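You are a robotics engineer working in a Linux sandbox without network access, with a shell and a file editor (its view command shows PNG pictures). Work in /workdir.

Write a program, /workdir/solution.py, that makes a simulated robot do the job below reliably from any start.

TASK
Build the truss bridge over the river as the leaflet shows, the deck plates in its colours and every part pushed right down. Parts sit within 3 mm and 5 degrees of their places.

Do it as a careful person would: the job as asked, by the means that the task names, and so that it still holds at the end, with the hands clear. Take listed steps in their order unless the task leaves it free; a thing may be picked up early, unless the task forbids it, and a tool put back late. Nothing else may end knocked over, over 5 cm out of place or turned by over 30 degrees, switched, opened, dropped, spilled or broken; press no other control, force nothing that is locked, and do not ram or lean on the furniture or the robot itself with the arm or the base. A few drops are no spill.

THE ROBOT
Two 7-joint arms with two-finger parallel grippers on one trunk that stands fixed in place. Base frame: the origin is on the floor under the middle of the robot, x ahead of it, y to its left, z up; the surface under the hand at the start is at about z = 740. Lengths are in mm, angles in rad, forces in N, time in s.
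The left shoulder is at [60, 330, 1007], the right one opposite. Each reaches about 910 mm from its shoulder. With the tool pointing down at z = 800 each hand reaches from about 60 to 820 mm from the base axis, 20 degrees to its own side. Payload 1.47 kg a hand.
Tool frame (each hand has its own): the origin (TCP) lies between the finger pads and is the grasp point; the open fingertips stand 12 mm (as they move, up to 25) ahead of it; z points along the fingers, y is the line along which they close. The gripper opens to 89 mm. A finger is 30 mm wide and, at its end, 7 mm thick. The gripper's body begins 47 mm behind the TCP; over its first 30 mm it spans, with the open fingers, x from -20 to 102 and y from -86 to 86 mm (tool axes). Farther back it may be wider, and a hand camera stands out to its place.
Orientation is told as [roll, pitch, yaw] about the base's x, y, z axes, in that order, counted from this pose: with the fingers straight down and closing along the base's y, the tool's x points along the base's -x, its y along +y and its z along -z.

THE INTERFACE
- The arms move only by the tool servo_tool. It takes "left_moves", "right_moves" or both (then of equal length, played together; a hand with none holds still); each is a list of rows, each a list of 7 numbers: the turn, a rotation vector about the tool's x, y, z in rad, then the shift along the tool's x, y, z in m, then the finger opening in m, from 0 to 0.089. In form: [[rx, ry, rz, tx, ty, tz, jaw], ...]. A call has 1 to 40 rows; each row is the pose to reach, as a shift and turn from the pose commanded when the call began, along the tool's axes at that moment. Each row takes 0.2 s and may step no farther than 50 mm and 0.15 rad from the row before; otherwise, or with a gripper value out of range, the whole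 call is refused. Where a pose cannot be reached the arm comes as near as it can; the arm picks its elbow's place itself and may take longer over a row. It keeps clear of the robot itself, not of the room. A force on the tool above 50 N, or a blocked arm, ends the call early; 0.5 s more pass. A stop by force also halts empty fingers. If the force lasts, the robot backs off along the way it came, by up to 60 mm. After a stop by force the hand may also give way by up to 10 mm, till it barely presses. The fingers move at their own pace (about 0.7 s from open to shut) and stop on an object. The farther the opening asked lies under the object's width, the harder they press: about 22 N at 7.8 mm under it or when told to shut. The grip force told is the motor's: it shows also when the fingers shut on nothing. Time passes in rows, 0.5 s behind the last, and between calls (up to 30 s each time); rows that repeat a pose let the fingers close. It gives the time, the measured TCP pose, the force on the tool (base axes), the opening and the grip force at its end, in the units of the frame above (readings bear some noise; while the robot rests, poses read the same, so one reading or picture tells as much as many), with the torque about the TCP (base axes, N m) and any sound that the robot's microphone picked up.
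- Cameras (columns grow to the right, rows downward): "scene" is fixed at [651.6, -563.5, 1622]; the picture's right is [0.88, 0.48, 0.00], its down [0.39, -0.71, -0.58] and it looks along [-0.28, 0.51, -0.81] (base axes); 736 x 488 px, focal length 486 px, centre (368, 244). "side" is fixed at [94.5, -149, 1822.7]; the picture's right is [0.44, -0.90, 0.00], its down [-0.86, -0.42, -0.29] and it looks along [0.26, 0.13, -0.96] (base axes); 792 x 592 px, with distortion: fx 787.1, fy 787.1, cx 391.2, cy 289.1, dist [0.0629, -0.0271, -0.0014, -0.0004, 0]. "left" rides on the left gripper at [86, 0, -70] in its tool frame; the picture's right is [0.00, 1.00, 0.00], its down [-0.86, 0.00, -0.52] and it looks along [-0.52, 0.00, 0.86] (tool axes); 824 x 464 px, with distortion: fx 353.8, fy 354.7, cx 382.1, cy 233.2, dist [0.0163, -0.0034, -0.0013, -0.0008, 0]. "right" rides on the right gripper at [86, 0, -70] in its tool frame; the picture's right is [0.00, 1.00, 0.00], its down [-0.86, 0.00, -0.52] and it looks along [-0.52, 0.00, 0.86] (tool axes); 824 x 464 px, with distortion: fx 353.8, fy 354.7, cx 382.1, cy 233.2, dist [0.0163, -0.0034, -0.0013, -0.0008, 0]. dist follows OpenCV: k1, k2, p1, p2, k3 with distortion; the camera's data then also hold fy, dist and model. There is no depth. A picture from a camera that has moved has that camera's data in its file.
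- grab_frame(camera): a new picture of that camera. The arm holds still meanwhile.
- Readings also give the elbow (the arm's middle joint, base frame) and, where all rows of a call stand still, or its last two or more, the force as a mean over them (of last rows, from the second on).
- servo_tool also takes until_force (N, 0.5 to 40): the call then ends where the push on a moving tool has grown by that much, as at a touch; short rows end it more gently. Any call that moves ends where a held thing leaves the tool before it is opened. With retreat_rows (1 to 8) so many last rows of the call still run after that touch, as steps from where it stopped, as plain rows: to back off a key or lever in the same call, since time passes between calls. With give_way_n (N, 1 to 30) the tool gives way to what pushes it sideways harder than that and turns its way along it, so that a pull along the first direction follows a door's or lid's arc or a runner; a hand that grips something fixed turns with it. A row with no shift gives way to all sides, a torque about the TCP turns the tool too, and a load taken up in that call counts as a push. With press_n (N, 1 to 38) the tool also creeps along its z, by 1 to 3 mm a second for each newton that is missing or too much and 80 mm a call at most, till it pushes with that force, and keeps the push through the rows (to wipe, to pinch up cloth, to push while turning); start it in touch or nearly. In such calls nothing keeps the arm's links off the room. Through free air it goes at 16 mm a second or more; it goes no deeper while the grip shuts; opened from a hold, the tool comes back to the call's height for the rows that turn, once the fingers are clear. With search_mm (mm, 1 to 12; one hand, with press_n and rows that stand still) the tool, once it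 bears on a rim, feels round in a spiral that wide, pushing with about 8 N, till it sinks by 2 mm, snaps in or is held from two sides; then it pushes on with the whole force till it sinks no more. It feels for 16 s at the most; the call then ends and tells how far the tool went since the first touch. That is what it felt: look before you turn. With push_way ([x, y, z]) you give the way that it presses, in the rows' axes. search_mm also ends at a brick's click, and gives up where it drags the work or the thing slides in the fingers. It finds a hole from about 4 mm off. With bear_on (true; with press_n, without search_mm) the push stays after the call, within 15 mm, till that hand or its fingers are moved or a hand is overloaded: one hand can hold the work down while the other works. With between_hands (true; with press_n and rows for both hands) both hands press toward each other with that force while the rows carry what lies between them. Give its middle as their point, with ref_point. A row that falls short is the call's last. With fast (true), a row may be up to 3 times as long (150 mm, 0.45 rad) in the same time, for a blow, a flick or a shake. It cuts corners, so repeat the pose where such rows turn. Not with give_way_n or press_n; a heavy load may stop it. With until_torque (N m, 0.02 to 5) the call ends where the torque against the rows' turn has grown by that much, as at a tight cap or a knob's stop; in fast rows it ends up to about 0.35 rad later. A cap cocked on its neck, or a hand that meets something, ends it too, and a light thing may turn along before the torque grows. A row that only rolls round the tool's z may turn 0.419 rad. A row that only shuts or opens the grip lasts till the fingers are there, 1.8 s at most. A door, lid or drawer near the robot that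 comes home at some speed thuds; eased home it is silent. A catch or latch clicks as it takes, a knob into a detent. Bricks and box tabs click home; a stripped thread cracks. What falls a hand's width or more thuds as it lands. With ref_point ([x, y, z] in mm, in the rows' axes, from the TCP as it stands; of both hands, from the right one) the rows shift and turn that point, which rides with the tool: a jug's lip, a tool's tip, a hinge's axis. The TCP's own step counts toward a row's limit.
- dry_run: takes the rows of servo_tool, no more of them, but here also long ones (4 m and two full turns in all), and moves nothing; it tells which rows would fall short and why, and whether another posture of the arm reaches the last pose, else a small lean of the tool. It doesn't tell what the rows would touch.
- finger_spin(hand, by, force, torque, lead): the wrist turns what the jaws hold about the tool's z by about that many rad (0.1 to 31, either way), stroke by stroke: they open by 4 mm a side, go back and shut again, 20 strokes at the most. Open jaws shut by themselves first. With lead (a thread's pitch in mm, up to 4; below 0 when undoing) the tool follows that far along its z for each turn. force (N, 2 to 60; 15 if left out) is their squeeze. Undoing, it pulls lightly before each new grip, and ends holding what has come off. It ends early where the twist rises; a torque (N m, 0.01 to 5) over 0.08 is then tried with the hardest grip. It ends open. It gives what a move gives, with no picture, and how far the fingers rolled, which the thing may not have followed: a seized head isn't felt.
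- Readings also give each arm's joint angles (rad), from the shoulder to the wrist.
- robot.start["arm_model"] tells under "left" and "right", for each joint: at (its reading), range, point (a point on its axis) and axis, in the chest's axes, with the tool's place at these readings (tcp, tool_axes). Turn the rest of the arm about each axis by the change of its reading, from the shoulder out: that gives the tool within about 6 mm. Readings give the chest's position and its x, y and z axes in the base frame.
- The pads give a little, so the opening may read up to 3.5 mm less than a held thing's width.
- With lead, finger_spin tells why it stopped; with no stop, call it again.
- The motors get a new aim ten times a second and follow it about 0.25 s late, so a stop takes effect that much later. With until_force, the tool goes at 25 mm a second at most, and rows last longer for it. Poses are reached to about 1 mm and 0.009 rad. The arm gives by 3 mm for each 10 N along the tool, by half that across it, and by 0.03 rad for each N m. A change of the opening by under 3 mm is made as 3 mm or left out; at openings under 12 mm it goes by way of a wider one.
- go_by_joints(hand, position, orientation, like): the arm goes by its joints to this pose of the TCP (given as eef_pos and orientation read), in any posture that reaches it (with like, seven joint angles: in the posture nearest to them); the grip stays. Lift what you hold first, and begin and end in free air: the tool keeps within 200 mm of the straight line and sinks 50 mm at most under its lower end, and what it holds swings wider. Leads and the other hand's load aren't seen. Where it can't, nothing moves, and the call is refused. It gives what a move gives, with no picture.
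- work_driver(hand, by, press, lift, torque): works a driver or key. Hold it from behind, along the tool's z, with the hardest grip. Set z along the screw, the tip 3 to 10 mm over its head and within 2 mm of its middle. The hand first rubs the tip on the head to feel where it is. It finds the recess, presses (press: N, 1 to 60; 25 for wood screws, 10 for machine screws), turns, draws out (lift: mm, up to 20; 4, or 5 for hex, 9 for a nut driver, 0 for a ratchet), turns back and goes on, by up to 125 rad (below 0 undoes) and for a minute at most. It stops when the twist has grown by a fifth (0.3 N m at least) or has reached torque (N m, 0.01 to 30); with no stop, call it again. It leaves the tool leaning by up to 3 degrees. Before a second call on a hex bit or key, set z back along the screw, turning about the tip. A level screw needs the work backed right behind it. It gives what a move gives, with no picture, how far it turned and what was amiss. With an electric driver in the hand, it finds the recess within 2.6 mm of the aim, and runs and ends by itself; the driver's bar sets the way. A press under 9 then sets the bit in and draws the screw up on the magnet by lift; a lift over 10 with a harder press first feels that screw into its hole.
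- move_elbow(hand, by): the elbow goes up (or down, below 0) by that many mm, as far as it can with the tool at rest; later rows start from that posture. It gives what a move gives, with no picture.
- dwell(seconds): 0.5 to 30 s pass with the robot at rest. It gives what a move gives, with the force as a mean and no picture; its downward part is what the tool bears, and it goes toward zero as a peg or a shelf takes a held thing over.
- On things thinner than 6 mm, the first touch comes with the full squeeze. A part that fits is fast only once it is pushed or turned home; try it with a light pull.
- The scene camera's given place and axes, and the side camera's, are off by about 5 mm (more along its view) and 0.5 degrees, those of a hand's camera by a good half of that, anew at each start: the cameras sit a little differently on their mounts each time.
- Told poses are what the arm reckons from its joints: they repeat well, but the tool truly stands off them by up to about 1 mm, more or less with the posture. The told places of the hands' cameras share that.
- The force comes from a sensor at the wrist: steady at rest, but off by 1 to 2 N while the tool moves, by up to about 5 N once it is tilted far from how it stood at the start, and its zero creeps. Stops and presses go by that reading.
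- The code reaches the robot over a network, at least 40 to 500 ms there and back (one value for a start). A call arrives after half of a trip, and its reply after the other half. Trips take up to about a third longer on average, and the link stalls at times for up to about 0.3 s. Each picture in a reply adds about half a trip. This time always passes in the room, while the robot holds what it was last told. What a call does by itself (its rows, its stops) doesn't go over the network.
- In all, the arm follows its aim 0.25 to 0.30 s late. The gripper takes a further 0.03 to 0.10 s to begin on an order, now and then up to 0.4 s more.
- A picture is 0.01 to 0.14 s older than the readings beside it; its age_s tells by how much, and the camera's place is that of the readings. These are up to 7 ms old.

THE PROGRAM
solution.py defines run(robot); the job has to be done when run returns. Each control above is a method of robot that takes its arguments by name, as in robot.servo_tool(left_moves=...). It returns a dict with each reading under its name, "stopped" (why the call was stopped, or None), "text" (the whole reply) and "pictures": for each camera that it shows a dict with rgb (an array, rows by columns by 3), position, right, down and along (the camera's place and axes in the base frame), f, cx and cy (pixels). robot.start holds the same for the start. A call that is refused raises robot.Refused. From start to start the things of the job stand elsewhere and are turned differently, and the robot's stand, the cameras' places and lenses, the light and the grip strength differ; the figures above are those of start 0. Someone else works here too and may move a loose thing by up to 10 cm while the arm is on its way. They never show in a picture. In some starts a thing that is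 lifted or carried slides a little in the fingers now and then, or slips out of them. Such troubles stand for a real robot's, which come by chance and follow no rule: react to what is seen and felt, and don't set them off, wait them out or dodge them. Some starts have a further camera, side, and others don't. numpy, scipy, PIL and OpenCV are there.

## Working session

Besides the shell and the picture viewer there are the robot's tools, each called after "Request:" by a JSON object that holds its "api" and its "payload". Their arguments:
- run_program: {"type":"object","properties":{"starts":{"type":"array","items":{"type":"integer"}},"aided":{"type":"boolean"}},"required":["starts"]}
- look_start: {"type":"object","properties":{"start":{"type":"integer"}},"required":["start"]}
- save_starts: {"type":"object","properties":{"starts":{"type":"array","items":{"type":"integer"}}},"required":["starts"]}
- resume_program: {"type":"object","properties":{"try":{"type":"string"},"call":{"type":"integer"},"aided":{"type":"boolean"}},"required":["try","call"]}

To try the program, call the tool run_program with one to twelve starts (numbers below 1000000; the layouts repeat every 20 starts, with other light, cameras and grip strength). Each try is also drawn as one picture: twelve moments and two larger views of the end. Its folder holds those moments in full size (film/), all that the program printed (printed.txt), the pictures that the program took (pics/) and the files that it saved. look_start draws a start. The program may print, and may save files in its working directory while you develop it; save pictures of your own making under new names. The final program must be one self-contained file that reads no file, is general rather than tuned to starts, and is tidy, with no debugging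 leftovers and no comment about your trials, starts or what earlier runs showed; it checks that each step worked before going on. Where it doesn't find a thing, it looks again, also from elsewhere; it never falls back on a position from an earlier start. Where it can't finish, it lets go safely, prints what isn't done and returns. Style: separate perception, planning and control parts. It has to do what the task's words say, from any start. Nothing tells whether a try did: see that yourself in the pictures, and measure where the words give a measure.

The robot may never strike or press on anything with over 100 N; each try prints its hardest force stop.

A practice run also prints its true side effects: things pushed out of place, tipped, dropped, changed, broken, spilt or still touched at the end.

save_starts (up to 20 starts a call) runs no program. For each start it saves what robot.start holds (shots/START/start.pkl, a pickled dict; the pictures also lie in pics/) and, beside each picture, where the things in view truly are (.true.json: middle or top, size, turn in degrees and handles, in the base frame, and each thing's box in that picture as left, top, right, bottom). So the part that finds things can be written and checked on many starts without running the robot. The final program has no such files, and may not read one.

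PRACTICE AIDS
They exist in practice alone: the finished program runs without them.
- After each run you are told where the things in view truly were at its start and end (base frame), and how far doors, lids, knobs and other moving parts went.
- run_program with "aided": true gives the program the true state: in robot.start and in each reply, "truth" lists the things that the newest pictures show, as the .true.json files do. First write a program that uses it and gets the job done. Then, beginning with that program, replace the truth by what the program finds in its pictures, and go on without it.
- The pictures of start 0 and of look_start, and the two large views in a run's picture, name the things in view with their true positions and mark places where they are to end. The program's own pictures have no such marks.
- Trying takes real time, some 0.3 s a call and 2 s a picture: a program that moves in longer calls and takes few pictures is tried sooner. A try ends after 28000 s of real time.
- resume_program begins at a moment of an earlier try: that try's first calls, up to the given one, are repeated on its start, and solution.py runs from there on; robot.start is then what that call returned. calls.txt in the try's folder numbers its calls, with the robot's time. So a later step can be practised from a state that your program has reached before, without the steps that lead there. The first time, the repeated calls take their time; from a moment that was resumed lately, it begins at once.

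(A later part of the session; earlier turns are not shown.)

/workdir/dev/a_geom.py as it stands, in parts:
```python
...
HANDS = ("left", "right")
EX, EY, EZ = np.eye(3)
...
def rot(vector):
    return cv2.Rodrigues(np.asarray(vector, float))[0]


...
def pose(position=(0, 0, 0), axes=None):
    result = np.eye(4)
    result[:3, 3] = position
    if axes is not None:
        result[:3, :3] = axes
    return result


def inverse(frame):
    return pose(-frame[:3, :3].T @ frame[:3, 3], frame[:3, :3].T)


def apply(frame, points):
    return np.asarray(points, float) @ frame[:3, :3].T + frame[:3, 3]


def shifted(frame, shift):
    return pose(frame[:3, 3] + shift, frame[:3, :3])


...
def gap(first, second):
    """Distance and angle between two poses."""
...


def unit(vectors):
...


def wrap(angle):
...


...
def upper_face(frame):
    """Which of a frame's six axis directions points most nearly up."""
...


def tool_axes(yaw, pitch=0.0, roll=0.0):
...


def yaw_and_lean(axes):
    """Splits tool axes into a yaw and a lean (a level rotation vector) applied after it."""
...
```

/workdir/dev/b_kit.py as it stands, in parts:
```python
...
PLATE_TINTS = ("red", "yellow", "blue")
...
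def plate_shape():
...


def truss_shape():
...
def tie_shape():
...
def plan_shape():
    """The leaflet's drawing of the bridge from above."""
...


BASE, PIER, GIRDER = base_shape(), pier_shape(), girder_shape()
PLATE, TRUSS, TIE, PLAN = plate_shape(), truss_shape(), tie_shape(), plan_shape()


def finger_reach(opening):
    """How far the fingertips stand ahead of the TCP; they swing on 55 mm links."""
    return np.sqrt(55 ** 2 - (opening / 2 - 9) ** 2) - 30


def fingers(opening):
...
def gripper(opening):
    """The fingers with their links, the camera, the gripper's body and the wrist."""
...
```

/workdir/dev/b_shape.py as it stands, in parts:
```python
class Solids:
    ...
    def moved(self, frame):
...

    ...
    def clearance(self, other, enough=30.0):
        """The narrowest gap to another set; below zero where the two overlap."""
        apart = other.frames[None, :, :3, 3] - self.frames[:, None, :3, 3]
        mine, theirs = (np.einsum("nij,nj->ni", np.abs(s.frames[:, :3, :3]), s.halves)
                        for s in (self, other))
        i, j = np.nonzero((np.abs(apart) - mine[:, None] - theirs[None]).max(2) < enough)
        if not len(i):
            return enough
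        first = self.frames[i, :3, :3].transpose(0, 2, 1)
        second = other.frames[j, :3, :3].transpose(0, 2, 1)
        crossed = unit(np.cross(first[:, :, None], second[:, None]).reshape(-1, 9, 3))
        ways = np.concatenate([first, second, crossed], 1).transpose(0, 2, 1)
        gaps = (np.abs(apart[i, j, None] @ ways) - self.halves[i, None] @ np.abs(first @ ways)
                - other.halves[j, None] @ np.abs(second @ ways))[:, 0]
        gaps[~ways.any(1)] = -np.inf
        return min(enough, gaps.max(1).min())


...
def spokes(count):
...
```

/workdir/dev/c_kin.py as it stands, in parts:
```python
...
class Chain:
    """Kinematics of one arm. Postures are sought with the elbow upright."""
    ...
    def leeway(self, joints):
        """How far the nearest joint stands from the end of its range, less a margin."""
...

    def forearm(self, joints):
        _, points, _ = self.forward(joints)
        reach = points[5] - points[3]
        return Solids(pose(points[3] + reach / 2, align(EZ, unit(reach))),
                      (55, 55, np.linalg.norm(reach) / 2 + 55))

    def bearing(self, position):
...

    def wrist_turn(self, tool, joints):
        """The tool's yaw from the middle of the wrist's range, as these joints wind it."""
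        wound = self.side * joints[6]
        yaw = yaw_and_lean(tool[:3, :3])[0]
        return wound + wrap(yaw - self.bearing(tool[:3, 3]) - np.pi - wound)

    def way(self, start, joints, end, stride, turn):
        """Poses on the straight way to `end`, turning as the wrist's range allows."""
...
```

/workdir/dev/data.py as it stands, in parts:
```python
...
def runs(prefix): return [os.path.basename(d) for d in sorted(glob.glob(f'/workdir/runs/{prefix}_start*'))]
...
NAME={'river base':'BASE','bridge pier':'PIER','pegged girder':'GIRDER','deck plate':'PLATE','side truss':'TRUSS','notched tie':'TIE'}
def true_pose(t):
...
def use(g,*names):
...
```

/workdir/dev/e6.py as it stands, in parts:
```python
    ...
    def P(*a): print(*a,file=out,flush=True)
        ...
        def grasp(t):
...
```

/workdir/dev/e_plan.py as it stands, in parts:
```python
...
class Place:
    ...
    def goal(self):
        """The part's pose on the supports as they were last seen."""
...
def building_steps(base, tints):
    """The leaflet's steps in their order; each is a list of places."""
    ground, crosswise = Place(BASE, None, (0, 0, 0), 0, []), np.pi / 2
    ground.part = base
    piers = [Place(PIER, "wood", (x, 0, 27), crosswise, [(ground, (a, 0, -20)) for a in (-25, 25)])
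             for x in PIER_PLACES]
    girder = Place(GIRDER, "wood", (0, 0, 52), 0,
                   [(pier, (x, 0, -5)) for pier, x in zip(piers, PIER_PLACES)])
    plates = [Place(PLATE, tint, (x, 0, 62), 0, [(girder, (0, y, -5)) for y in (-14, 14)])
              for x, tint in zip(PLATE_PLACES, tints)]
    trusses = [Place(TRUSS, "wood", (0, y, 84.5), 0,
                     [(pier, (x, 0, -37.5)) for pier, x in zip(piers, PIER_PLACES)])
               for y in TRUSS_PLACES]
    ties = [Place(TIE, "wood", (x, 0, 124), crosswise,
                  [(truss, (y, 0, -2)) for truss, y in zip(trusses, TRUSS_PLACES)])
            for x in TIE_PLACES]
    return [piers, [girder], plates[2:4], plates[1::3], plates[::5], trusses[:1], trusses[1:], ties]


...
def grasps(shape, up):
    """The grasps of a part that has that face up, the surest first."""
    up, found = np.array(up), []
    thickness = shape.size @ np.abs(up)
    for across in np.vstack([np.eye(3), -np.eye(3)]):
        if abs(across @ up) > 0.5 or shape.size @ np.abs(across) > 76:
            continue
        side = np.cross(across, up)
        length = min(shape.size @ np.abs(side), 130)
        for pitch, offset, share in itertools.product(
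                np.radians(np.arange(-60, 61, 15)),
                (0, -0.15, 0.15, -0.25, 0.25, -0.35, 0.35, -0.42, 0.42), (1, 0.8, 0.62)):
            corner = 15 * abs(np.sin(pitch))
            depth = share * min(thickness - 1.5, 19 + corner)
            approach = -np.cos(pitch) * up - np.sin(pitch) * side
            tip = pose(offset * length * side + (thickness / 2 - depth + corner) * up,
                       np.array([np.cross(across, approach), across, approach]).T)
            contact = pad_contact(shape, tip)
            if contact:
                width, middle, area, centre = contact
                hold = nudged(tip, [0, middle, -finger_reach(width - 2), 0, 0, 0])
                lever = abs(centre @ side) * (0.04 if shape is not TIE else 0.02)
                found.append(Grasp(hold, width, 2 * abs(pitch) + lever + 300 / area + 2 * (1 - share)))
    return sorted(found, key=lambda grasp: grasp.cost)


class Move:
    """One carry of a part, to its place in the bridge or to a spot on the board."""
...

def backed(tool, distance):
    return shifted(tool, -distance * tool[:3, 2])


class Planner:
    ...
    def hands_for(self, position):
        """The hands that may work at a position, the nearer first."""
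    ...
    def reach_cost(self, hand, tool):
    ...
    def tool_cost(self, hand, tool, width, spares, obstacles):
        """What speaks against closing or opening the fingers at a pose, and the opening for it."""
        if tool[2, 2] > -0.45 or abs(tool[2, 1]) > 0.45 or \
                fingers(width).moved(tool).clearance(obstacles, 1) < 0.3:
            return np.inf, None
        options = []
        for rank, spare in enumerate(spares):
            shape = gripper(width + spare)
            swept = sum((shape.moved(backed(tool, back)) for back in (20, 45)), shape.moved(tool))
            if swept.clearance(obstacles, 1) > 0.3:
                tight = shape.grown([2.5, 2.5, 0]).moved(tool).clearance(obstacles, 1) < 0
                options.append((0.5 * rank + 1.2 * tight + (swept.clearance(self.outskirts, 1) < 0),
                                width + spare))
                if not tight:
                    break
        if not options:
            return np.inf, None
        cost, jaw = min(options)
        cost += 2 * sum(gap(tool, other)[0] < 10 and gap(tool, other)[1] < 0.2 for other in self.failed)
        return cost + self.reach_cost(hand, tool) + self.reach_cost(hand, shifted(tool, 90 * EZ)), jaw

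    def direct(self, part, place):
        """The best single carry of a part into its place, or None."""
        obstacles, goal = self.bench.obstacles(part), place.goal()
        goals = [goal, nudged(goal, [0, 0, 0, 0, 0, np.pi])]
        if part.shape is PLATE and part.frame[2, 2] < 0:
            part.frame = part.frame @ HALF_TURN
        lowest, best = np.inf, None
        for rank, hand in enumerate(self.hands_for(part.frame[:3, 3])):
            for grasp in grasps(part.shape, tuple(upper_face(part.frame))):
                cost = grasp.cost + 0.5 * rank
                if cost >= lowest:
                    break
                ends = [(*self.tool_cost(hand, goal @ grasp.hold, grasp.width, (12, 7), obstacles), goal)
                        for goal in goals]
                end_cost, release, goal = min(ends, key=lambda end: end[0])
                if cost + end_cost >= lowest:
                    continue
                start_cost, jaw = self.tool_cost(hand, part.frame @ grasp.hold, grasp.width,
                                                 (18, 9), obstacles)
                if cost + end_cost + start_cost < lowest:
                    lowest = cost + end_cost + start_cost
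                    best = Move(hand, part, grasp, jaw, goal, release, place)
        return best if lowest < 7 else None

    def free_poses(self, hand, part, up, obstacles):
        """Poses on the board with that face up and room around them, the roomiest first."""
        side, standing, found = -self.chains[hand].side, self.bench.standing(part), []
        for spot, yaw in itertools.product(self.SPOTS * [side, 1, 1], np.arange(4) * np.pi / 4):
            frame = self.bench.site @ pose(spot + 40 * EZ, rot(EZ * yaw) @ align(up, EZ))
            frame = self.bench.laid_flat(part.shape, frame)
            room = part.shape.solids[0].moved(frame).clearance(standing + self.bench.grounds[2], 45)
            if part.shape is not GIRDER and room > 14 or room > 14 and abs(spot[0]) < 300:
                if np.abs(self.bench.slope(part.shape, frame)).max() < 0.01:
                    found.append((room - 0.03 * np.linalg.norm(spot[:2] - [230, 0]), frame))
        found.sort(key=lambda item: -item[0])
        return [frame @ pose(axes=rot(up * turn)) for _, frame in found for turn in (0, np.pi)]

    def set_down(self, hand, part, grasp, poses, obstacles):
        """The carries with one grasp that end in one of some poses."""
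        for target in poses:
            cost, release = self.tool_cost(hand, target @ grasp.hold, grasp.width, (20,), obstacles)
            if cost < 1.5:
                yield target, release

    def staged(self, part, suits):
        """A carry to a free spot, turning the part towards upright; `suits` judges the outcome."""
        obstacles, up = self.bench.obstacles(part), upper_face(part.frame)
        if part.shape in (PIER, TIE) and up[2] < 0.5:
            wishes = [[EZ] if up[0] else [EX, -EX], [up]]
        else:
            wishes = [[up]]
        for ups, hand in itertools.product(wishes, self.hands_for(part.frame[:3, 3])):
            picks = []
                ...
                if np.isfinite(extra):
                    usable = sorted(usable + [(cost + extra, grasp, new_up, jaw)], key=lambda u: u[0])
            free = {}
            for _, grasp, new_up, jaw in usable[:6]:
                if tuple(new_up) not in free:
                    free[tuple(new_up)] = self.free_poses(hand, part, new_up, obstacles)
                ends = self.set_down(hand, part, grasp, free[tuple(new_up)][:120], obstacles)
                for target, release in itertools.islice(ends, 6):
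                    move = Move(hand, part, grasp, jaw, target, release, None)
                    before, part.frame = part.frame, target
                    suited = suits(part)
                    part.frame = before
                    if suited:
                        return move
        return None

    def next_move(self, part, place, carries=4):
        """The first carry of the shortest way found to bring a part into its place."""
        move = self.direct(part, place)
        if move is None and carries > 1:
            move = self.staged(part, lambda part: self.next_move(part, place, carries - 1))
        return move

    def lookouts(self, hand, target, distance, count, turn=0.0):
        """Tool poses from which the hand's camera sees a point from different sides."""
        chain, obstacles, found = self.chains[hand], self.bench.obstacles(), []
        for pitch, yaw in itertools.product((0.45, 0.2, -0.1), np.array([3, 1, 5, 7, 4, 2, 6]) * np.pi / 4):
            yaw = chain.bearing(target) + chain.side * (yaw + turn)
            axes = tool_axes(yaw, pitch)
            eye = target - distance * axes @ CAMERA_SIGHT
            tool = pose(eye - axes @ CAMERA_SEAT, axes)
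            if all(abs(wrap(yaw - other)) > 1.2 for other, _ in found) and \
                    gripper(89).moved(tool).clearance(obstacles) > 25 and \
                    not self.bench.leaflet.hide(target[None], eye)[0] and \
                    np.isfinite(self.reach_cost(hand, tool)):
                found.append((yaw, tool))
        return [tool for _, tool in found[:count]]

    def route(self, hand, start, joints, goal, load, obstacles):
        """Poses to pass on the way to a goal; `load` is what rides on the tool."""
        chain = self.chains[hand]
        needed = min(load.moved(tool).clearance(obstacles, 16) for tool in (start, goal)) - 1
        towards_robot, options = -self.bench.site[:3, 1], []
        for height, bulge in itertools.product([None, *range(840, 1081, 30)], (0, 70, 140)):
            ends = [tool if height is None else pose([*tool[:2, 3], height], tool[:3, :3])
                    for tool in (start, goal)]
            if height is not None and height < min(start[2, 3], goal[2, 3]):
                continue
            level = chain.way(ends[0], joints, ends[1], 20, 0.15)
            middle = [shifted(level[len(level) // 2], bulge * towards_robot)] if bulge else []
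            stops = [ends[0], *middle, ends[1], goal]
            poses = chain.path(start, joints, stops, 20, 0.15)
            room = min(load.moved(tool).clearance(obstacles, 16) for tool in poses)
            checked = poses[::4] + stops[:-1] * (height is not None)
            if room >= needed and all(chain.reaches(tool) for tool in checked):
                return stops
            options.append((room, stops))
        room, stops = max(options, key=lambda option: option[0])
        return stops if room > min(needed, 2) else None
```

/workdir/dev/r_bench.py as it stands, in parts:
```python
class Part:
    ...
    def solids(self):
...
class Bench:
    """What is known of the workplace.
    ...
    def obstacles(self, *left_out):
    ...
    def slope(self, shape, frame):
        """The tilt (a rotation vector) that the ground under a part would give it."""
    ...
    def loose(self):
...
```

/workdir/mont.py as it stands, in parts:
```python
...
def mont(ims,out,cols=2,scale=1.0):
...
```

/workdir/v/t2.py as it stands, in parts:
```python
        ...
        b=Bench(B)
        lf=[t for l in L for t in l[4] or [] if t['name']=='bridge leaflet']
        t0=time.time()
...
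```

```bash
cd /workdir && python - <<'E'
p='/workdir/dev/c_kin.py'; s=open(p).read()
s=s.replace('''    def forearm(self''','''    def reaches(self, tool):
        joints = self.posture(tool)
        return joints is not None and self.limits[3, 0] + 0.6 < joints[3] < self.limits[3, 1]

    def forearm(self''')
s=s[:s.index('    def wrist_turn')]+'''    def wrist_turn(self, tool, near):
        """The tool's yaw from the middle of the wrist's range, wound as near as may be to `near`."""
        yaw = yaw_and_lean(tool[:3, :3])[0]
        return near + wrap(yaw - self.bearing(tool[:3, 3]) - np.pi - near)

    def between(self, ends, turns, count):
        """Poses at even steps from one pose to another, with the wrist's turn at each given."""
        leans = [yaw_and_lean(tool[:3, :3])[1] for tool in ends]
        poses = [ends[0]]
        for share in np.arange(1, count + 1) / count:
            position, wound, lean = (first * (1 - share) + last * share for first, last in
                                     ([tool[:3, 3] for tool in ends], turns, leans))
            poses.append(pose(position, rot(lean) @ tool_axes(wound + self.bearing(position) + np.pi)))
        return poses

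    def path(self, start, joints, stops, stride, turn):
        """Poses on the straight ways through some stops, turning as the wrist's range allows."""
        poses, wound = [start], self.wrist_turn(start, self.side * joints[6])
        for stop in stops:
            distance, angle = gap(poses[-1], stop)
            if distance < 0.01 and angle < 1e-4:
                continue
            posture = self.posture(stop) if angle > 0.2 or distance > 150 else None
            turns = wound, self.wrist_turn(stop, wound if posture is None else self.side * posture[6])
            count = int(np.ceil(max(distance / stride, abs(turns[1] - turns[0]) / turn / 2, 1)))
            while True:
                leg = self.between((poses[-1], stop), turns, count)
                widest = max(gap(a, b)[1] for a, b in zip(leg, leg[1:]))
                if widest <= turn:
                    break
                count = int(count * widest / turn) + 1
            poses, wound = poses + leg[1:], turns[1]
        return poses[1:] or [start]
'''
open(p,'w').write(s)
p='/workdir/dev/e_plan.py'; s=open(p).read()
s=s.replace("level = chain.way(ends[0], joints, ends[1], 20, 0.15)","level = chain.path(ends[0], joints, ends[1:], 20, 0.15)")
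open(p,'w').write(s)
p='/workdir/dev/b_kit.py'; s=open(p).read()
s=s.replace('''def finger_reach''','''CAMERA_SEAT = np.array([86.0, 0.0, -70.0])
CAMERA_SIGHT = unit([-0.52, 0.0, 0.86])


def finger_reach''')
s=s.replace("PLATE, TRUSS, TIE, PLAN = plate_shape(), truss_shape(), tie_shape(), plan_shape()\n\n\nCAMERA","PLATE, TRUSS, TIE, PLAN = plate_shape(), truss_shape(), tie_shape(), plan_shape()\n\nCAMERA")
open(p,'w').write(s)
E
cat > v/t8.py <<'E'
# offline planner test on the true layouts
import sys,time,json; sys.path.insert(0,'dev'); sys.path.insert(0,'.')
from data import *
use(globals(),'a_geom','b_shape','b_kit','p_view','q_find','r_bench','c_kin','e_plan')
def world(s):
    S=pickle.load(open(f'shots/{s}/start.pkl','rb')); seen={}
    ch={h:Chain(S['arm_model'][h],pose(S['chest position'],np.array(S['chest axes']).T)) for h in HANDS}
    for f in glob.glob(f'shots/{s}/pics/*.true.json'):
        T=json.load(open(f)); T=T if isinstance(T,list) else T.get('things',T)
        for t in T: seen[t['name'],tuple(t['centre'])]=t
    T=list(seen.values()); B=pose([t for t in T if t['name']=='river base'][0]['centre'],rot(-EZ*np.pi/2))
    b=Bench(B); b.leaflet=b.LEAFLET.moved(B@pose((0,203,-18)))
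    for t in T:
        if t['name'] not in NAME or t['name']=='river base': continue
        sh=globals()[NAME[t['name']]]; f=true_pose(t)
        if sh is TRUSS: f[2,3]+=37.5
        if t['tilt']>60: f=f@pose(axes=rot(EX*np.pi/2))
        elif t['tilt']>3:
            sl=b.slope(sh,f)
            if np.linalg.norm(sl)>0.01: f[:3,:3]=rot(unit(sl)*np.radians(t['tilt']))@f[:3,:3]
            f[2,3]-=min(0,sh.solids.moved(f).clearance(b.grounds))
        b.parts.append(Part(sh,'wood',f))
    for side in(1,-1):
        for p,c in zip(sorted([p for p in b.parts if p.shape is PLATE],key=lambda p:side*p.frame[1,3])[:3],PLATE_TINTS): p.tint=c
    return b,ch
if __name__=='__main__':
  for s in range(int(sys.argv[1]),20,int(sys.argv[2])):
    b,ch=world(s); P=Planner(b,ch); out=[]; t0=time.time(); tr=0
    for step in building_steps(Part(BASE,None,b.site),['red','yellow','blue','blue','yellow','red']):
        for place in step:
            part=min([p for p in b.loose() if p.shape is place.shape and p.tint==place.tint],key=lambda p:gap(p.frame,place.goal())[0])
            txt=''
            for k in range(5):
                m=P.next_move(part,place)
                if m is None: txt+=' NONE@%s'%apply(inverse(b.site),part.frame[:3,3]).round(); part.frame=place.goal(); break
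                e=m.target@m.grasp.hold; t1=time.time()
                load=gripper(m.grasp.width)+part.shape.solids.moved(inverse(m.grasp.hold))
                r=P.route(m.hand,shifted(m.pick,30*EZ),ch[m.hand].posture(m.pick),shifted(e,30*EZ),load,b.obstacles(part)); tr+=time.time()-t1
                lean=lambda T:round(np.degrees(np.arccos(-T[2,2])))
                if k or not m.place or lean(e)>3 or r is None or m.grasp.cost>2.2 or m.jaw-m.grasp.width<10: txt+=' [%s %d>%d w%.0f+%.0f c%.1f %s]'%(m.hand[0],lean(m.pick),lean(e),m.grasp.width,m.jaw-m.grasp.width,m.grasp.cost,'NOROUTE' if r is None else '')
                part.frame=m.target
                if m.place: break
            part.frame=place.goal(); part.seated=True; place.part=part
            if txt: out.append(part.shape.name+txt)
    print(s,'%.0fs/%.0fs'%(time.time()-t0,tr),'; '.join(out),flush=True)
E
export OMP_NUM_THREADS=1 OPENBLAS_NUM_THREADS=1; (timeout 500 python v/t8.py 0 2 > v/o0.txt 2>&1 & timeout 500 python v/t8.py 1 2 > v/o1.txt 2>&1; wait); cat v/o0.txt v/o1.txt | cut -c1-420
```

```text
0 4s/1s tie NONE@[301. 189. -10.]
2 3s/1s tie [r 15>15 w12+18 c5.3 ]
4 3s/1s tie [l 15>15 w12+18 c5.3 ]; tie [r 15>15 w12+18 c1.4 ]
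6 4s/2s pier [l 45>45 w40+18 c4.2 ] [l 30>60 w32+18 c1.8 ]; pier [r 45>45 w49+18 c3.6 ] [r 45>45 w32+18 c2.1 ]; tie [l 0>0 w12+9 c0.7 ]
8 5s/1s plate [l 0>0 w50+9 c1.2 ]; plate [r 0>0 w42+18 c1.2 ] [r 0>0 w50+18 c1.2 ]; tie [l 15>15 w12+18 c5.3 ]; tie [r 15>15 w12+9 c2.3 ]
10 2s/1s tie [l 0>0 w12+9 c0.7 ]; tie [r 15>15 w12+18 c1.4 ]
12 1s/1s plate [l 0>0 w50+9 c1.5 ]
14 2s/1s tie [l 60>30 w16+9 c4.3 ] [l 30>60 w12+18 c4.3 ]
16 3s/1s plate [l 15>15 w50+18 c2.5 ]; tie [r 60>30 w16+9 c4.6 ] [r 30>60 w12+18 c4.3 ]
18 1s/1s 
1 2s/1s tie [l 0>0 w12+9 c0.7 ]
3 2s/1s plate [r 28>30 w50+18 c4.3 ]; tie [l 0>0 w12+9 c0.7 ]; tie [r 0>0 w12+9 c0.7 ]
5 2s/1s girder [l 25>0 w46+18 c2.3 ]; tie [l 0>0 w12+9 c0.7 ]; tie [r 15>15 w12+18 c1.4 ]
7 2s/1s pier [r 45>45 w49+18 c3.6 ] [r 45>45 w32+18 c2.1 ]
9 2s/1s pier [l 45>45 w49+18 c3.6 ] [l 45>45 w32+18 c2.1 ]
11 2s/1s plate NONE@[-240.  286.  -13.]
13 2s/1s 
15 3s/1s pier [r 60>30 w40+18 c4.2 ] [r 30>60 w32+18 c1.8 ]; tie [r 45>30 w12+18 c2.4 ]
17 1s/1s plate [l 24>15 w50+18 c2.5 ]
19 2s/1s pier [l 30>60 w49+18 c3.7 ] [l 45>45 w32+18 c2.1 ]
```

```bash
cd /workdir && python - <<'E'
import sys; sys.path.insert(0,'dev')
from data import *
LF={}
for run in runs('006')+runs('008'):
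    L=load(run); lf=[t for l in L for t in l[4] or [] if t['name']=='bridge leaflet']
    if lf: LF[int(run.split('start')[1])%20]=lf[0]
pickle.dump(LF,open('v/leaflets.pkl','wb')); print(sorted(LF))
s=open('v/t8.py').read()
s=s.replace("b.leaflet=b.LEAFLET.moved(B@pose((0,203,-18)))","lf=pickle.load(open('v/leaflets.pkl','rb')).get(s); b.leaflet=b.LEAFLET.moved(pose([*lf['centre'][:2],740],rot(EZ*np.radians(lf['yaw'])))@pose([0,-96.5,0]) if lf else B@pose((0,203,-18)))")
open('v/t8.py','w').write(s)
p='dev/e_plan.py'; s=open(p).read()
s=s.replace("(1, 0.8, 0.62)):","(1, 0.8, 0.62, 0.45, 0.3)):")
s=s.replace('''    def direct(self, part, place):
        """The best single carry of a part into its place, or None."""''','''    def direct(self, part, place, limit):
        """The best single carry of a part into its place, if one costs less than the limit."""''')
s=s.replace("lowest, best = np.inf, None","lowest, best = limit, None")
s=s.replace("        return best if lowest < 7 else None\n","        return best\n")
s=s.replace('''        move = self.direct(part, place)
        if move is None and carries > 1:
            move = self.staged(part, lambda part: self.next_move(part, place, carries - 1))
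        return move
''','''        move = self.direct(part, place, 4.5)
        if move is None and carries > 1:
            move = self.staged(part, lambda part: self.next_move(part, place, carries - 1))
        return move or self.direct(part, place, 8)
''')
open(p,'w').write(s)
E
export OMP_NUM_THREADS=1 OPENBLAS_NUM_THREADS=1; (timeout 500 python v/t8.py 0 2 > v/o0.txt 2>&1 & timeout 500 python v/t8.py 1 2 > v/o1.txt 2>&1; wait); cat v/o0.txt v/o1.txt | cut -c1-420
```

```text
[0, 1, 2, 3, 4, 6, 7, 8, 10, 11, 12, 13, 16, 17, 18]
0 4s/1s tie [r 0>0 w12+18 c3.7 ]
2 3s/1s tie [r 0>0 w12+9 c1.3 ] [r 0>0 w12+18 c0.7 ]
4 3s/1s tie [l 0>0 w12+9 c2.7 ]; tie [r 15>15 w12+18 c1.4 ]
6 4s/2s pier [l 45>45 w40+18 c4.2 ] [l 30>60 w32+18 c1.8 ]; pier [r 45>45 w49+18 c3.6 ] [r 45>45 w32+18 c2.1 ]; tie [l 0>0 w12+9 c0.7 ]
8 4s/1s plate [l 0>0 w50+9 c1.2 ]; plate [r 0>0 w42+18 c1.2 ] [r 0>0 w50+18 c1.2 ]; tie [l 0>0 w12+18 c3.7 ]; tie [r 15>15 w12+9 c2.3 ]
10 1s/1s tie [l 0>0 w12+9 c0.7 ]; tie [r 15>15 w12+18 c1.4 ]
12 1s/1s 
14 3s/1s tie [l 60>30 w16+9 c4.3 ] [l 30>60 w12+18 c4.3 ]
16 3s/1s plate [l 15>15 w50+18 c2.5 ]; tie [r 60>30 w16+9 c4.6 ] [r 30>60 w12+18 c4.3 ]
18 1s/1s 
1 3s/1s tie [l 0>0 w12+9 c0.7 ]
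3 4s/1s plate [r 6>15 w42+18 c3.0 ] [r 0>0 w50+18 c1.2 ]; tie [l 0>0 w12+9 c0.7 ]; tie [r 0>0 w12+9 c0.7 ]
5 2s/1s girder [l 25>0 w46+18 c3.4 ]; tie [l 0>0 w12+9 c0.7 ]; tie [r 15>15 w12+18 c1.4 ]
7 3s/1s pier [r 45>45 w49+18 c3.6 ] [r 45>45 w32+18 c2.1 ]
9 2s/1s pier [l 45>45 w49+18 c3.6 ] [l 45>45 w32+18 c2.1 ]
11 3s/1s plate NONE@[-240.  286.  -13.]
13 2s/1s 
15 3s/1s pier [r 60>30 w40+18 c4.2 ] [r 30>60 w32+18 c1.8 ]; tie [r 45>30 w12+18 c2.4 ]
17 1s/1s 
19 2s/1s pier [l 30>60 w49+18 c3.7 ] [l 45>45 w32+18 c2.1 ]
```

```bash
cd /workdir && cat > v/t9.py <<'E'
import sys; sys.path.insert(0,'v')
exec(open('v/t8.py').read().split("if __name__")[0])
b,ch=world(11); P=Planner(b,ch)
part=max(b.parts,key=lambda p:p.frame[0,3]); print(part.frame[:3,3],np.degrees(np.arctan2(part.frame[1,0],part.frame[0,0])))
rows={}
for g in grasps(PLATE,(0.,0.,1.)):
    T=part.frame@g.hold; k=(round(g.width),tuple(T[:3,2].round(2)),tuple(T[:3,0].round(1)))
    q=ch['left'].posture(T); q2=ch['left'].posture(shifted(T,90*EZ))
    c=gripper(g.width+9).moved(T).clearance(b.leaflet); c2=gripper(g.width+9).moved(backed(T,45)).clearance(b.leaflet); c3=gripper(g.width+9).moved(T).clearance(b.grounds)
    if q is not None and c3>0.3 and (k not in rows or c>rows[k][0]): rows[k]=(round(c),round(c2),round(ch['left'].leeway(q),2),q2 is not None and round(ch['left'].leeway(q2),2),round(q[3],2),round(ch['left'].forearm(q).clearance(b.leaflet)))
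for k,v in rows.items(): print(k,v)
E
python v/t9.py | sed 's/np.float64//g; s/[()]//g'
```

```text
[806. 300. 745.] 0.0
50, 0.26, 0.0, -0.97, -1.0, 0.0, -0.3 0, 0, -0.18, -0.19, 1.1, 30
50, 0.26, 0.0, -0.97, 1.0, 0.0, 0.3 0, 0, 0.4, 0.37, 1.1, 30
50, 0.5, 0.0, -0.87, -0.9, 0.0, -0.5 0, 0, -0.12, -0.15, 1.46, 30
50, 0.5, 0.0, -0.87, 0.9, 0.0, 0.5 0, 0, 0.76, 0.78, 1.46, 30
50, 0.87, 0.0, -0.5, 0.5, 0.0, 0.9 0, 4, 0.91, 1.03, 1.69, 30
50, 0.71, 0.0, -0.71, 0.7, 0.0, 0.7 0, 1, 0.95, 0.96, 1.64, 30
```

```bash
cd /workdir && python - <<'E'
import sys; sys.path.insert(0,'dev'); sys.path.insert(0,'.')
from data import *; from mont import mont
L=load('006_start31')
ims=[np.ascontiguousarray(l[2]['rgb'][:,:,::-1]) for l in L[:-1] if l[1]=='left' and (l[0]=='sur0' or '806' in l[0])]
print([(l[3]['left_eef_pos'],l[3]['left_orientation'],l[3]['left_joint angles']) for l in L[:-1] if l[1]=='left' and '806' in l[0]])
mont(ims,'v/a.png',2,0.9)
E
```

```text
[([735.8, 298.9, 825.8], [-0.002, -0.002, 3.14], [2.808, -0.993, -2.464, 1.122, -0.597, 1.215, 0.312])]
```

View /workdir/v/a.png

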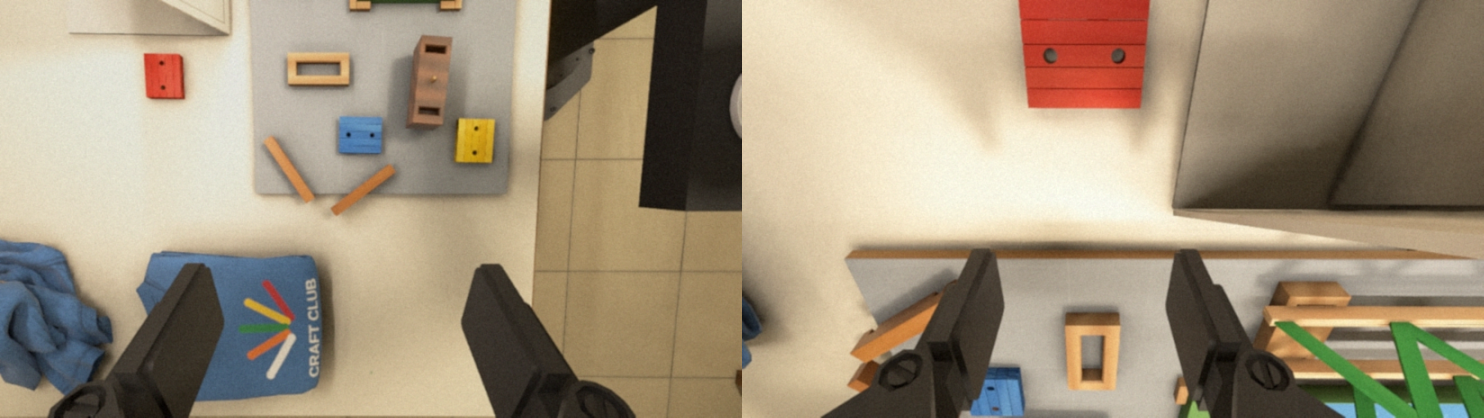

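```bash
cd /workdir && python - <<'E'
p='dev/b_shape.py'; s=open(p).read()
s=s.replace("        gaps[~ways.any(1)] = -np.inf\n","        gaps[np.linalg.norm(ways, axis=1) < 0.99] = -np.inf\n")
open(p,'w').write(s)
p='dev/e_plan.py'; s=open(p).read()
s=s.replace('''                cost = grasp.cost + 0.5 * rank
                if cost >= lowest:
                    break
''','''                if grasp.cost >= lowest:
                    break
                cost = grasp.cost + 0.5 * rank + 2 * np.arccos(np.clip(-grasp.hold[2, 2], -1, 1)) ** 2
                if cost >= lowest:
                    continue
''')
s=s.replace('''def backed(tool''','''class Drag:
    """A slide of a flat part under the shut fingertips, to where it can be grasped."""

    def __init__(self, hand, part, pick, shift):
        self.hand, self.part, self.pick, self.shift = hand, part, pick, shift


def backed(tool''')
s=s.replace('''    def staged(self, part, suits):''','''    def leads_on(self, part, frame, suits):
        before, part.frame = part.frame, frame
        suited = suits(part)
        part.frame = before
        return suited

    def dragged(self, part, suits):
        """A drag after which `suits` holds, or None."""
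        top = part.solids[0].corners()[0, :, 2].max()
        if top - part.solids.corners()[..., 2].min() > 20:
            return None
        obstacles, middle = self.bench.obstacles(part), part.frame[:3, 3]
        hand, touches = self.hands_for(middle)[0], []
        for lean, swing, turn in itertools.product((0.3, 0.55, -0.3), (0, -0.6, 0.6), (0, np.pi)):
            heading = self.chains[hand].bearing(middle) + swing
            tool = pose(middle, rot(EZ * heading) @ rot(-EY * lean) @ tool_axes(turn))
            corners = fingers(0).moved(tool).corners().reshape(-1, 3)
            tip = corners[corners[:, 2] < corners[:, 2].min() + 0.5].mean(0)
            touches.append(shifted(tool, [*middle[:2], top] - tip))
        touches = sorted(((self.tool_cost(hand, tool, 0, (4,), obstacles)[0], tool) for tool in touches),
                         key=lambda touch: touch[0])
        for shift in np.vstack([45 * spokes(8), 90 * spokes(8)]) @ self.bench.site[:3, :3].T:
            rooms = [part.solids.moved(pose(share * shift + 2 * EZ)).clearance(obstacles, 1)
                     for share in np.linspace(0, 1, 7)]
            if min(rooms) < min(rooms[0], 1) - 0.5:
                continue
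            usable = [tool for cost, tool in touches[:4] if np.isfinite(
                cost + self.tool_cost(hand, shifted(tool, shift), 0, (4,), obstacles)[0])]
            if usable and self.leads_on(part, shifted(part.frame, shift), suits):
                return Drag(hand, part, usable[0], shift)
        return None

    def staged(self, part, suits):''')
s=s.replace('''                    move = Move(hand, part, grasp, jaw, target, release, None)
                    before, part.frame = part.frame, target
                    suited = suits(part)
                    part.frame = before
                    if suited:
                        return move
''','''                    if self.leads_on(part, target, suits):
                        return Move(hand, part, grasp, jaw, target, release, None)
''')
s=s.replace('''        return move or self.direct(part, place, 8)
''','''        return move or self.direct(part, place, 9)

    def plan(self, part, place):
        return self.next_move(part, place) or \\
            self.dragged(part, lambda part: self.next_move(part, place))
''')
open(p,'w').write(s)
s=open('v/t8.py').read()
s=s.replace("m=P.next_move(part,place)","m=P.plan(part,place)\n                if isinstance(m,Drag): txt+=' DRAG%s %s'%(m.shift,m.pick[:3,2]); part.frame=shifted(part.frame,m.shift); continue")
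open('v/t8.py','w').write(s)
E
export OMP_NUM_THREADS=1 OPENBLAS_NUM_THREADS=1; (timeout 500 python v/t8.py 0 2 > v/o0.txt 2>&1 & timeout 500 python v/t8.py 1 2 > v/o1.txt 2>&1; wait); cat v/o0.txt v/o1.txt | grep -E 'pier|NO|DRAG|rror|60>|line' | cut -c1-420
```

```text
6 4s/2s pier [l 45>45 w40+18 c4.2 ] [l 45>45 w32+18 c2.1 ]; pier [r 45>45 w49+18 c3.6 ] [r 60>30 w32+18 c2.6 ]; tie [l 0>0 w12+9 c0.7 ]
14 7s/1s tie [l 60>30 w16+9 c4.3 ] [l 0>0 w12+18 c1.0 ] [l 0>0 w12+18 c1.0 ] [l 0>0 w12+18 c1.0 ] [l 0>0 w12+18 c1.0 ]
16 8s/1s plate [l 15>15 w50+18 c2.5 ]; tie [r 60>30 w16+9 c4.6 ] [r 0>0 w12+18 c1.0 ] [r 0>0 w12+18 c1.0 ] [r 0>0 w12+18 c1.0 ] [r 0>0 w12+18 c1.0 ]
7 3s/1s pier [r 45>45 w49+18 c3.6 ] [r 60>30 w32+18 c2.6 ]
9 2s/1s pier [l 45>45 w49+18 c3.6 ] [l 60>30 w32+18 c2.6 ]
11 7s/1s plate DRAG[31.82 31.82  0.  ] [ 0.42 -0.31 -0.85] [l 15>15 w50+18 c2.7 ]
15 3s/1s pier [r 60>30 w40+18 c4.2 ] [r 60>30 w32+18 c2.6 ]; tie [r 45>30 w12+18 c2.4 ]
19 3s/1s pier [l 30>60 w49+18 c3.7 ] [l 60>30 w32+18 c2.6 ]
```

```bash
cd /workdir && cat > v/t9.py <<'E'
import sys; sys.path.insert(0,'v')
exec(open('v/t8.py').read().split("if __name__")[0])
b,ch=world(14); P=Planner(b,ch)
part=[p for p in b.parts if p.shape is TIE and abs(p.frame[2,2])<0.5][0]
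m=P.staged(part,lambda p:True); part.frame=m.target; print(apply(inverse(b.site),m.target[:3,3]),m.target[:3,:3].round(2).tolist())
up=upper_face(part.frame); ob=b.obstacles(part); n=0
for g in grasps(TIE,tuple(up)):
    lean=np.arccos(-g.hold[2,2])
    if lean<1.1:
        low=gripper(12).moved(g.hold).corners()[...,2].min()+8
        if low>-3: n+=1; print(round(g.cost,1),round(lean,2),round(low,1),g.hold[:3,0].round(1),P.tool_cost('left',part.frame@g.hold,12,(18,9),ob))
        if n>14: break
E
python v/t9.py | sed 's/np.float64//g; s/[()]//g'
```

```text
[-225.    0.   37.] [[0.0, -0.71, 0.71], [0.0, 0.71, 0.71], [-1.0, 0.0, 0.0]]
2.2 1.05 -2.6 [0.5 0.  0.9] 0.0, 30
2.3 1.05 -1.0 [0.5 0.  0.9] 0.0, 30
2.4 1.05 0.6 [0.5 0.  0.9] 0.0, 30
2.6 1.05 1.7 [0.5 0.  0.9] 0.0, 30
2.6 0.79 -2.7 [0.7 0.  0.7] 0.0, 30
2.9 0.79 -0.3 [0.7 0.  0.7] 0.0, 30
3.0 0.52 -2.0 [-0.9  0.  -0.5] 0.06950292186381085, 30
3.0 0.52 -2.0 [0.9 0.  0.5] 0.0, 30
3.0 1.05 -2.6 [0.5 0.  0.9] 0.0, 30
3.1 1.05 -1.0 [0.5 0.  0.9] 0.0, 30
3.1 0.79 1.3 [0.7 0.  0.7] 0.0, 30
3.2 0.52 0.4 [-0.9  0.  -0.5] 0.06961899071862537, 30
3.2 0.52 0.4 [0.9 0.  0.5] 0.0, 30
3.4 1.05 0.6 [0.5 0.  0.9] 0.0, 30
3.4 0.79 -2.7 [0.7 0.  0.7] 0.0, 30
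```

```bash
cd /workdir && cat >> v/t9.py <<'E'
print('---')
F=P.free_poses('left',part,EZ,ob); print(len(F))
for g in grasps(TIE,tuple(up)):
    low=gripper(12).moved(g.hold).corners()[...,2].min()+8
    if low>1 and np.arccos(-g.hold[2,2])<1.1:
        print(round(g.cost,1),[round(P.tool_cost('left',f@g.hold,12,(20,),ob)[0],1) for f in F[:10]], round(gripper(32).moved(g.hold).corners()[...,2].min()+8,1)); n+=1
        if n>19: break
E
python v/t9.py | sed 's/np.float64//g; s/[()]//g' | sed -n '/---/,$p'
```

```text
---
114
2.6 [2.4, inf, 1.7, inf, 2.3, inf, 1.3, inf, inf, inf] 1.9
3.1 [2.2, inf, 1.3, inf, 2.2, inf, 1.3, inf, inf, 2.3] 1.6
3.5 [1.0, inf, 0.1, inf, 1.0, inf, 0.1, inf, inf, 1.1] 3.2
3.6 [2.4, inf, 1.7, inf, 2.3, inf, 1.3, inf, inf, inf] 1.9
3.6 [1.0, inf, 0.0, 0.0, 1.0, 0.0, inf, 0.0, inf, 1.0] 3.2
```

```bash
cd /workdir && cat >> v/t9.py <<'E'
print('+++')
m=P.staged(part,lambda p:True); print(m.target[2,:3],m.grasp.cost)
steps=building_steps(Part(BASE,None,b.site),['red','yellow','blue','blue','yellow','red'])
for st in steps[:-1]:
    for pl in st:
        q=[p for p in b.loose() if p.shape is pl.shape and p.tint==pl.tint][0]; q.frame=pl.goal(); q.seated=True; pl.part=q
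m=P.staged(part,lambda p:True); print(m.target[2,:3],m.grasp.cost)
part.frame=m.target; print(upper_face(part.frame),P.direct(part,steps[-1][0],4.5),[ (round(g.cost,1),round(g.width)) for g in grasps(TIE,tuple(upper_face(part.frame)))[:3]])
E
python v/t9.py | sed 's/np.float64//g; s/[()]//g' | sed -n '/+++/,$p'
```

```text
+++
[0. 0. 1.] 3.6048699309225745
[0. 0. 1.] 3.6048699309225745
[0. 0. 1.] <__main__.Move object at 0x7f21d03b2780> [0.7, 12, 0.7, 12, 0.9, 12]
```

```bash
cd /workdir && sed 's/^                part.frame=m.target$/                part.frame=m.target; print(place.name,m.target[2,:3],apply(inverse(b.site),m.target[:3,3]),m.place is None) if part.shape is TIE else 0/' v/t8.py > v/t8b.py && python v/t8b.py 14 20 | cut -c1-200
```

```text
the tie at (-75, 0) on the base [0. 0. 1.] [-75.   0. 124.] False
the tie at (0, 0) on the base [0. 0. 1.] [  0.   0. 124.] False
the tie at (75, 0) on the base [-1.  0.  0.] [-225.    0.   37.] True
the tie at (75, 0) on the base [-1.  0.  0.] [-225.    0.   37.] True
the tie at (75, 0) on the base [-1.  0.  0.] [-225.    0.   37.] True
the tie at (75, 0) on the base [-1.  0.  0.] [-225.    0.   37.] True
the tie at (75, 0) on the base [-1.  0.  0.] [-225.    0.   37.] True
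14 9s/1s tie [l 60>30 w16+9 c4.3 ] [l 0>0 w12+18 c1.0 ] [l 0>0 w12+18 c1.0 ] [l 0>0 w12+18 c1.0 ] [l 0>0 w12+18 c1.0 ]
```

```bash
cd /workdir && python - <<'E'
p='dev/e_plan.py'; s=open(p).read()
a=s.index('    def staged(self'); b=s.index('    def lookouts(')
s=s[:a]+'''    def carrying_grasps(self, hand, part, ups, obstacles):
        """The best few grasps with which a part can be set down with one of some faces up."""
        up, options, usable = upper_face(part.frame), [], []
        for grasp, new_up in itertools.product(grasps(part.shape, tuple(up)), ups):
            lean = np.arccos(np.clip(-grasp.hold[:3, 2] @ new_up, -1, 1))
            if lean < 1.1 and abs(grasp.hold[:3, 1] @ new_up) < 0.5:
                options.append((grasp.cost + 4 * lean ** 2 * (new_up @ up < 0.5), grasp, new_up))
        for cost, grasp, new_up in sorted(options, key=lambda option: option[0]):
            if len(usable) >= 6 and cost > usable[5][0]:
                break
            lowest = (gripper(grasp.width).moved(grasp.hold).corners() @ new_up).min()
            room = lowest - (part.shape.solids.corners() @ new_up).min()
            if room > 1:
                extra, jaw = self.tool_cost(hand, part.frame @ grasp.hold, grasp.width, (18, 9), obstacles)
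                if np.isfinite(extra):
                    usable.append((cost + extra + (room < 2.5), grasp, new_up, jaw))
                    usable.sort(key=lambda option: option[0])
        return [option[1:] for option in usable[:6]]

    def staged(self, part, ups, suits):
        """A carry to a free spot, with one of some faces up, after which `suits` holds."""
        obstacles = self.bench.obstacles(part)
        for hand in self.hands_for(part.frame[:3, 3]):
            free = {tuple(up): self.free_poses(hand, part, up)[:120] for up in ups}
            for grasp, up, jaw in self.carrying_grasps(hand, part, ups, obstacles):
                ends = self.set_down(hand, grasp, free[tuple(up)], obstacles)
                for target, release in itertools.islice(ends, 4):
                    if self.leads_on(part, target, suits):
                        return Move(hand, part, grasp, jaw, target, release, None)
        return None

    def towards(self, part, place):
        """The carry into its place, or one that tips a lying part on towards upright."""
        move, up = self.direct(part, place, 4.5), upper_face(part.frame)
        if move is None and part.shape in (PIER, TIE) and up[2] < 0.5:
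            move = self.staged(part, [EZ] if up[0] else [EX, -EX], lambda part: self.towards(part, place))
        return move

    def by_carrying(self, part, place):
        return (self.towards(part, place)
                or self.staged(part, [upper_face(part.frame)], lambda part: self.towards(part, place))
                or self.direct(part, place, 9))

    def plan(self, part, place):
        """The next thing to do to bring a part into its place, or None."""
        return self.by_carrying(part, place) or \\
            self.dragged(part, lambda part: self.by_carrying(part, place))

'''+s[b:]
s=s.replace("def free_poses(self, hand, part, up, obstacles):","def free_poses(self, hand, part, up):")
s=s.replace("def set_down(self, hand, part, grasp, poses, obstacles):","def set_down(self, hand, grasp, poses, obstacles):")
s=s.replace('''            if part.shape is not GIRDER and room > 14 or room > 14 and abs(spot[0]) < 300:
                if np.abs(self.bench.slope(part.shape, frame)).max() < 0.01:
                    found.append((room - 0.03 * np.linalg.norm(spot[:2] - [230, 0]), frame))
''','''            if room > 14 and np.abs(self.bench.slope(part.shape, frame)).max() < 0.01:
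                found.append((room - 0.03 * np.hypot(abs(spot[0]) - 230, spot[1]), frame))
''')
s=s.replace('''        return cost + self.reach_cost(hand, tool) + self.reach_cost(hand, shifted(tool, 90 * EZ)), jaw''','''        lifted = shifted(tool, np.clip(self.bench.table + 130 - tool[2, 3], 40, 90) * EZ)
        return cost + self.reach_cost(hand, tool) + self.reach_cost(hand, lifted), jaw''')
s=s.replace("trusses[:1], trusses[1:], ties]","trusses[:1], trusses[1:],\n            ties[::2], ties[1:2]]")
open(p,'w').write(s)
E
export OMP_NUM_THREADS=1 OPENBLAS_NUM_THREADS=1; (timeout 500 python v/t8.py 0 2 > v/o0.txt 2>&1 & timeout 500 python v/t8.py 1 2 > v/o1.txt 2>&1; wait); cat v/o0.txt v/o1.txt | grep -E 'NO|DRAG|rror|60>|line' | cut -c1-420
```

```text
6 4s/2s pier [l 45>45 w40+18 c4.2 ] [l 45>45 w32+18 c2.1 ]; pier [r 45>45 w49+18 c3.6 ] [r 60>30 w32+18 c2.6 ]; tie [l 0>0 w12+9 c0.7 ]
14 3s/1s tie [l 60>30 w16+9 c4.3 ] [l 60>30 w12+18 c3.6 ] [l 0>0 w12+18 c0.7 ]
16 3s/1s plate [l 15>15 w50+18 c2.5 ]; tie [r 60>30 w16+9 c4.6 ] [r 60>30 w12+18 c3.6 ] [r 0>0 w12+18 c0.7 ]
7 2s/1s pier [r 45>45 w49+18 c3.6 ] [r 60>30 w32+18 c2.6 ]
9 2s/1s pier [l 45>45 w49+18 c3.6 ] [l 60>30 w32+18 c2.6 ]
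11 7s/1s plate DRAG[31.82 31.82  0.  ] [ 0.42 -0.31 -0.85] [l 15>15 w50+18 c2.7 ]
15 3s/1s pier [r 60>30 w40+18 c4.2 ] [r 60>30 w32+18 c2.6 ]; tie [r 45>30 w12+18 c2.4 ]
19 2s/1s pier [l 30>60 w49+18 c3.7 ] [l 60>30 w32+18 c2.6 ]
```

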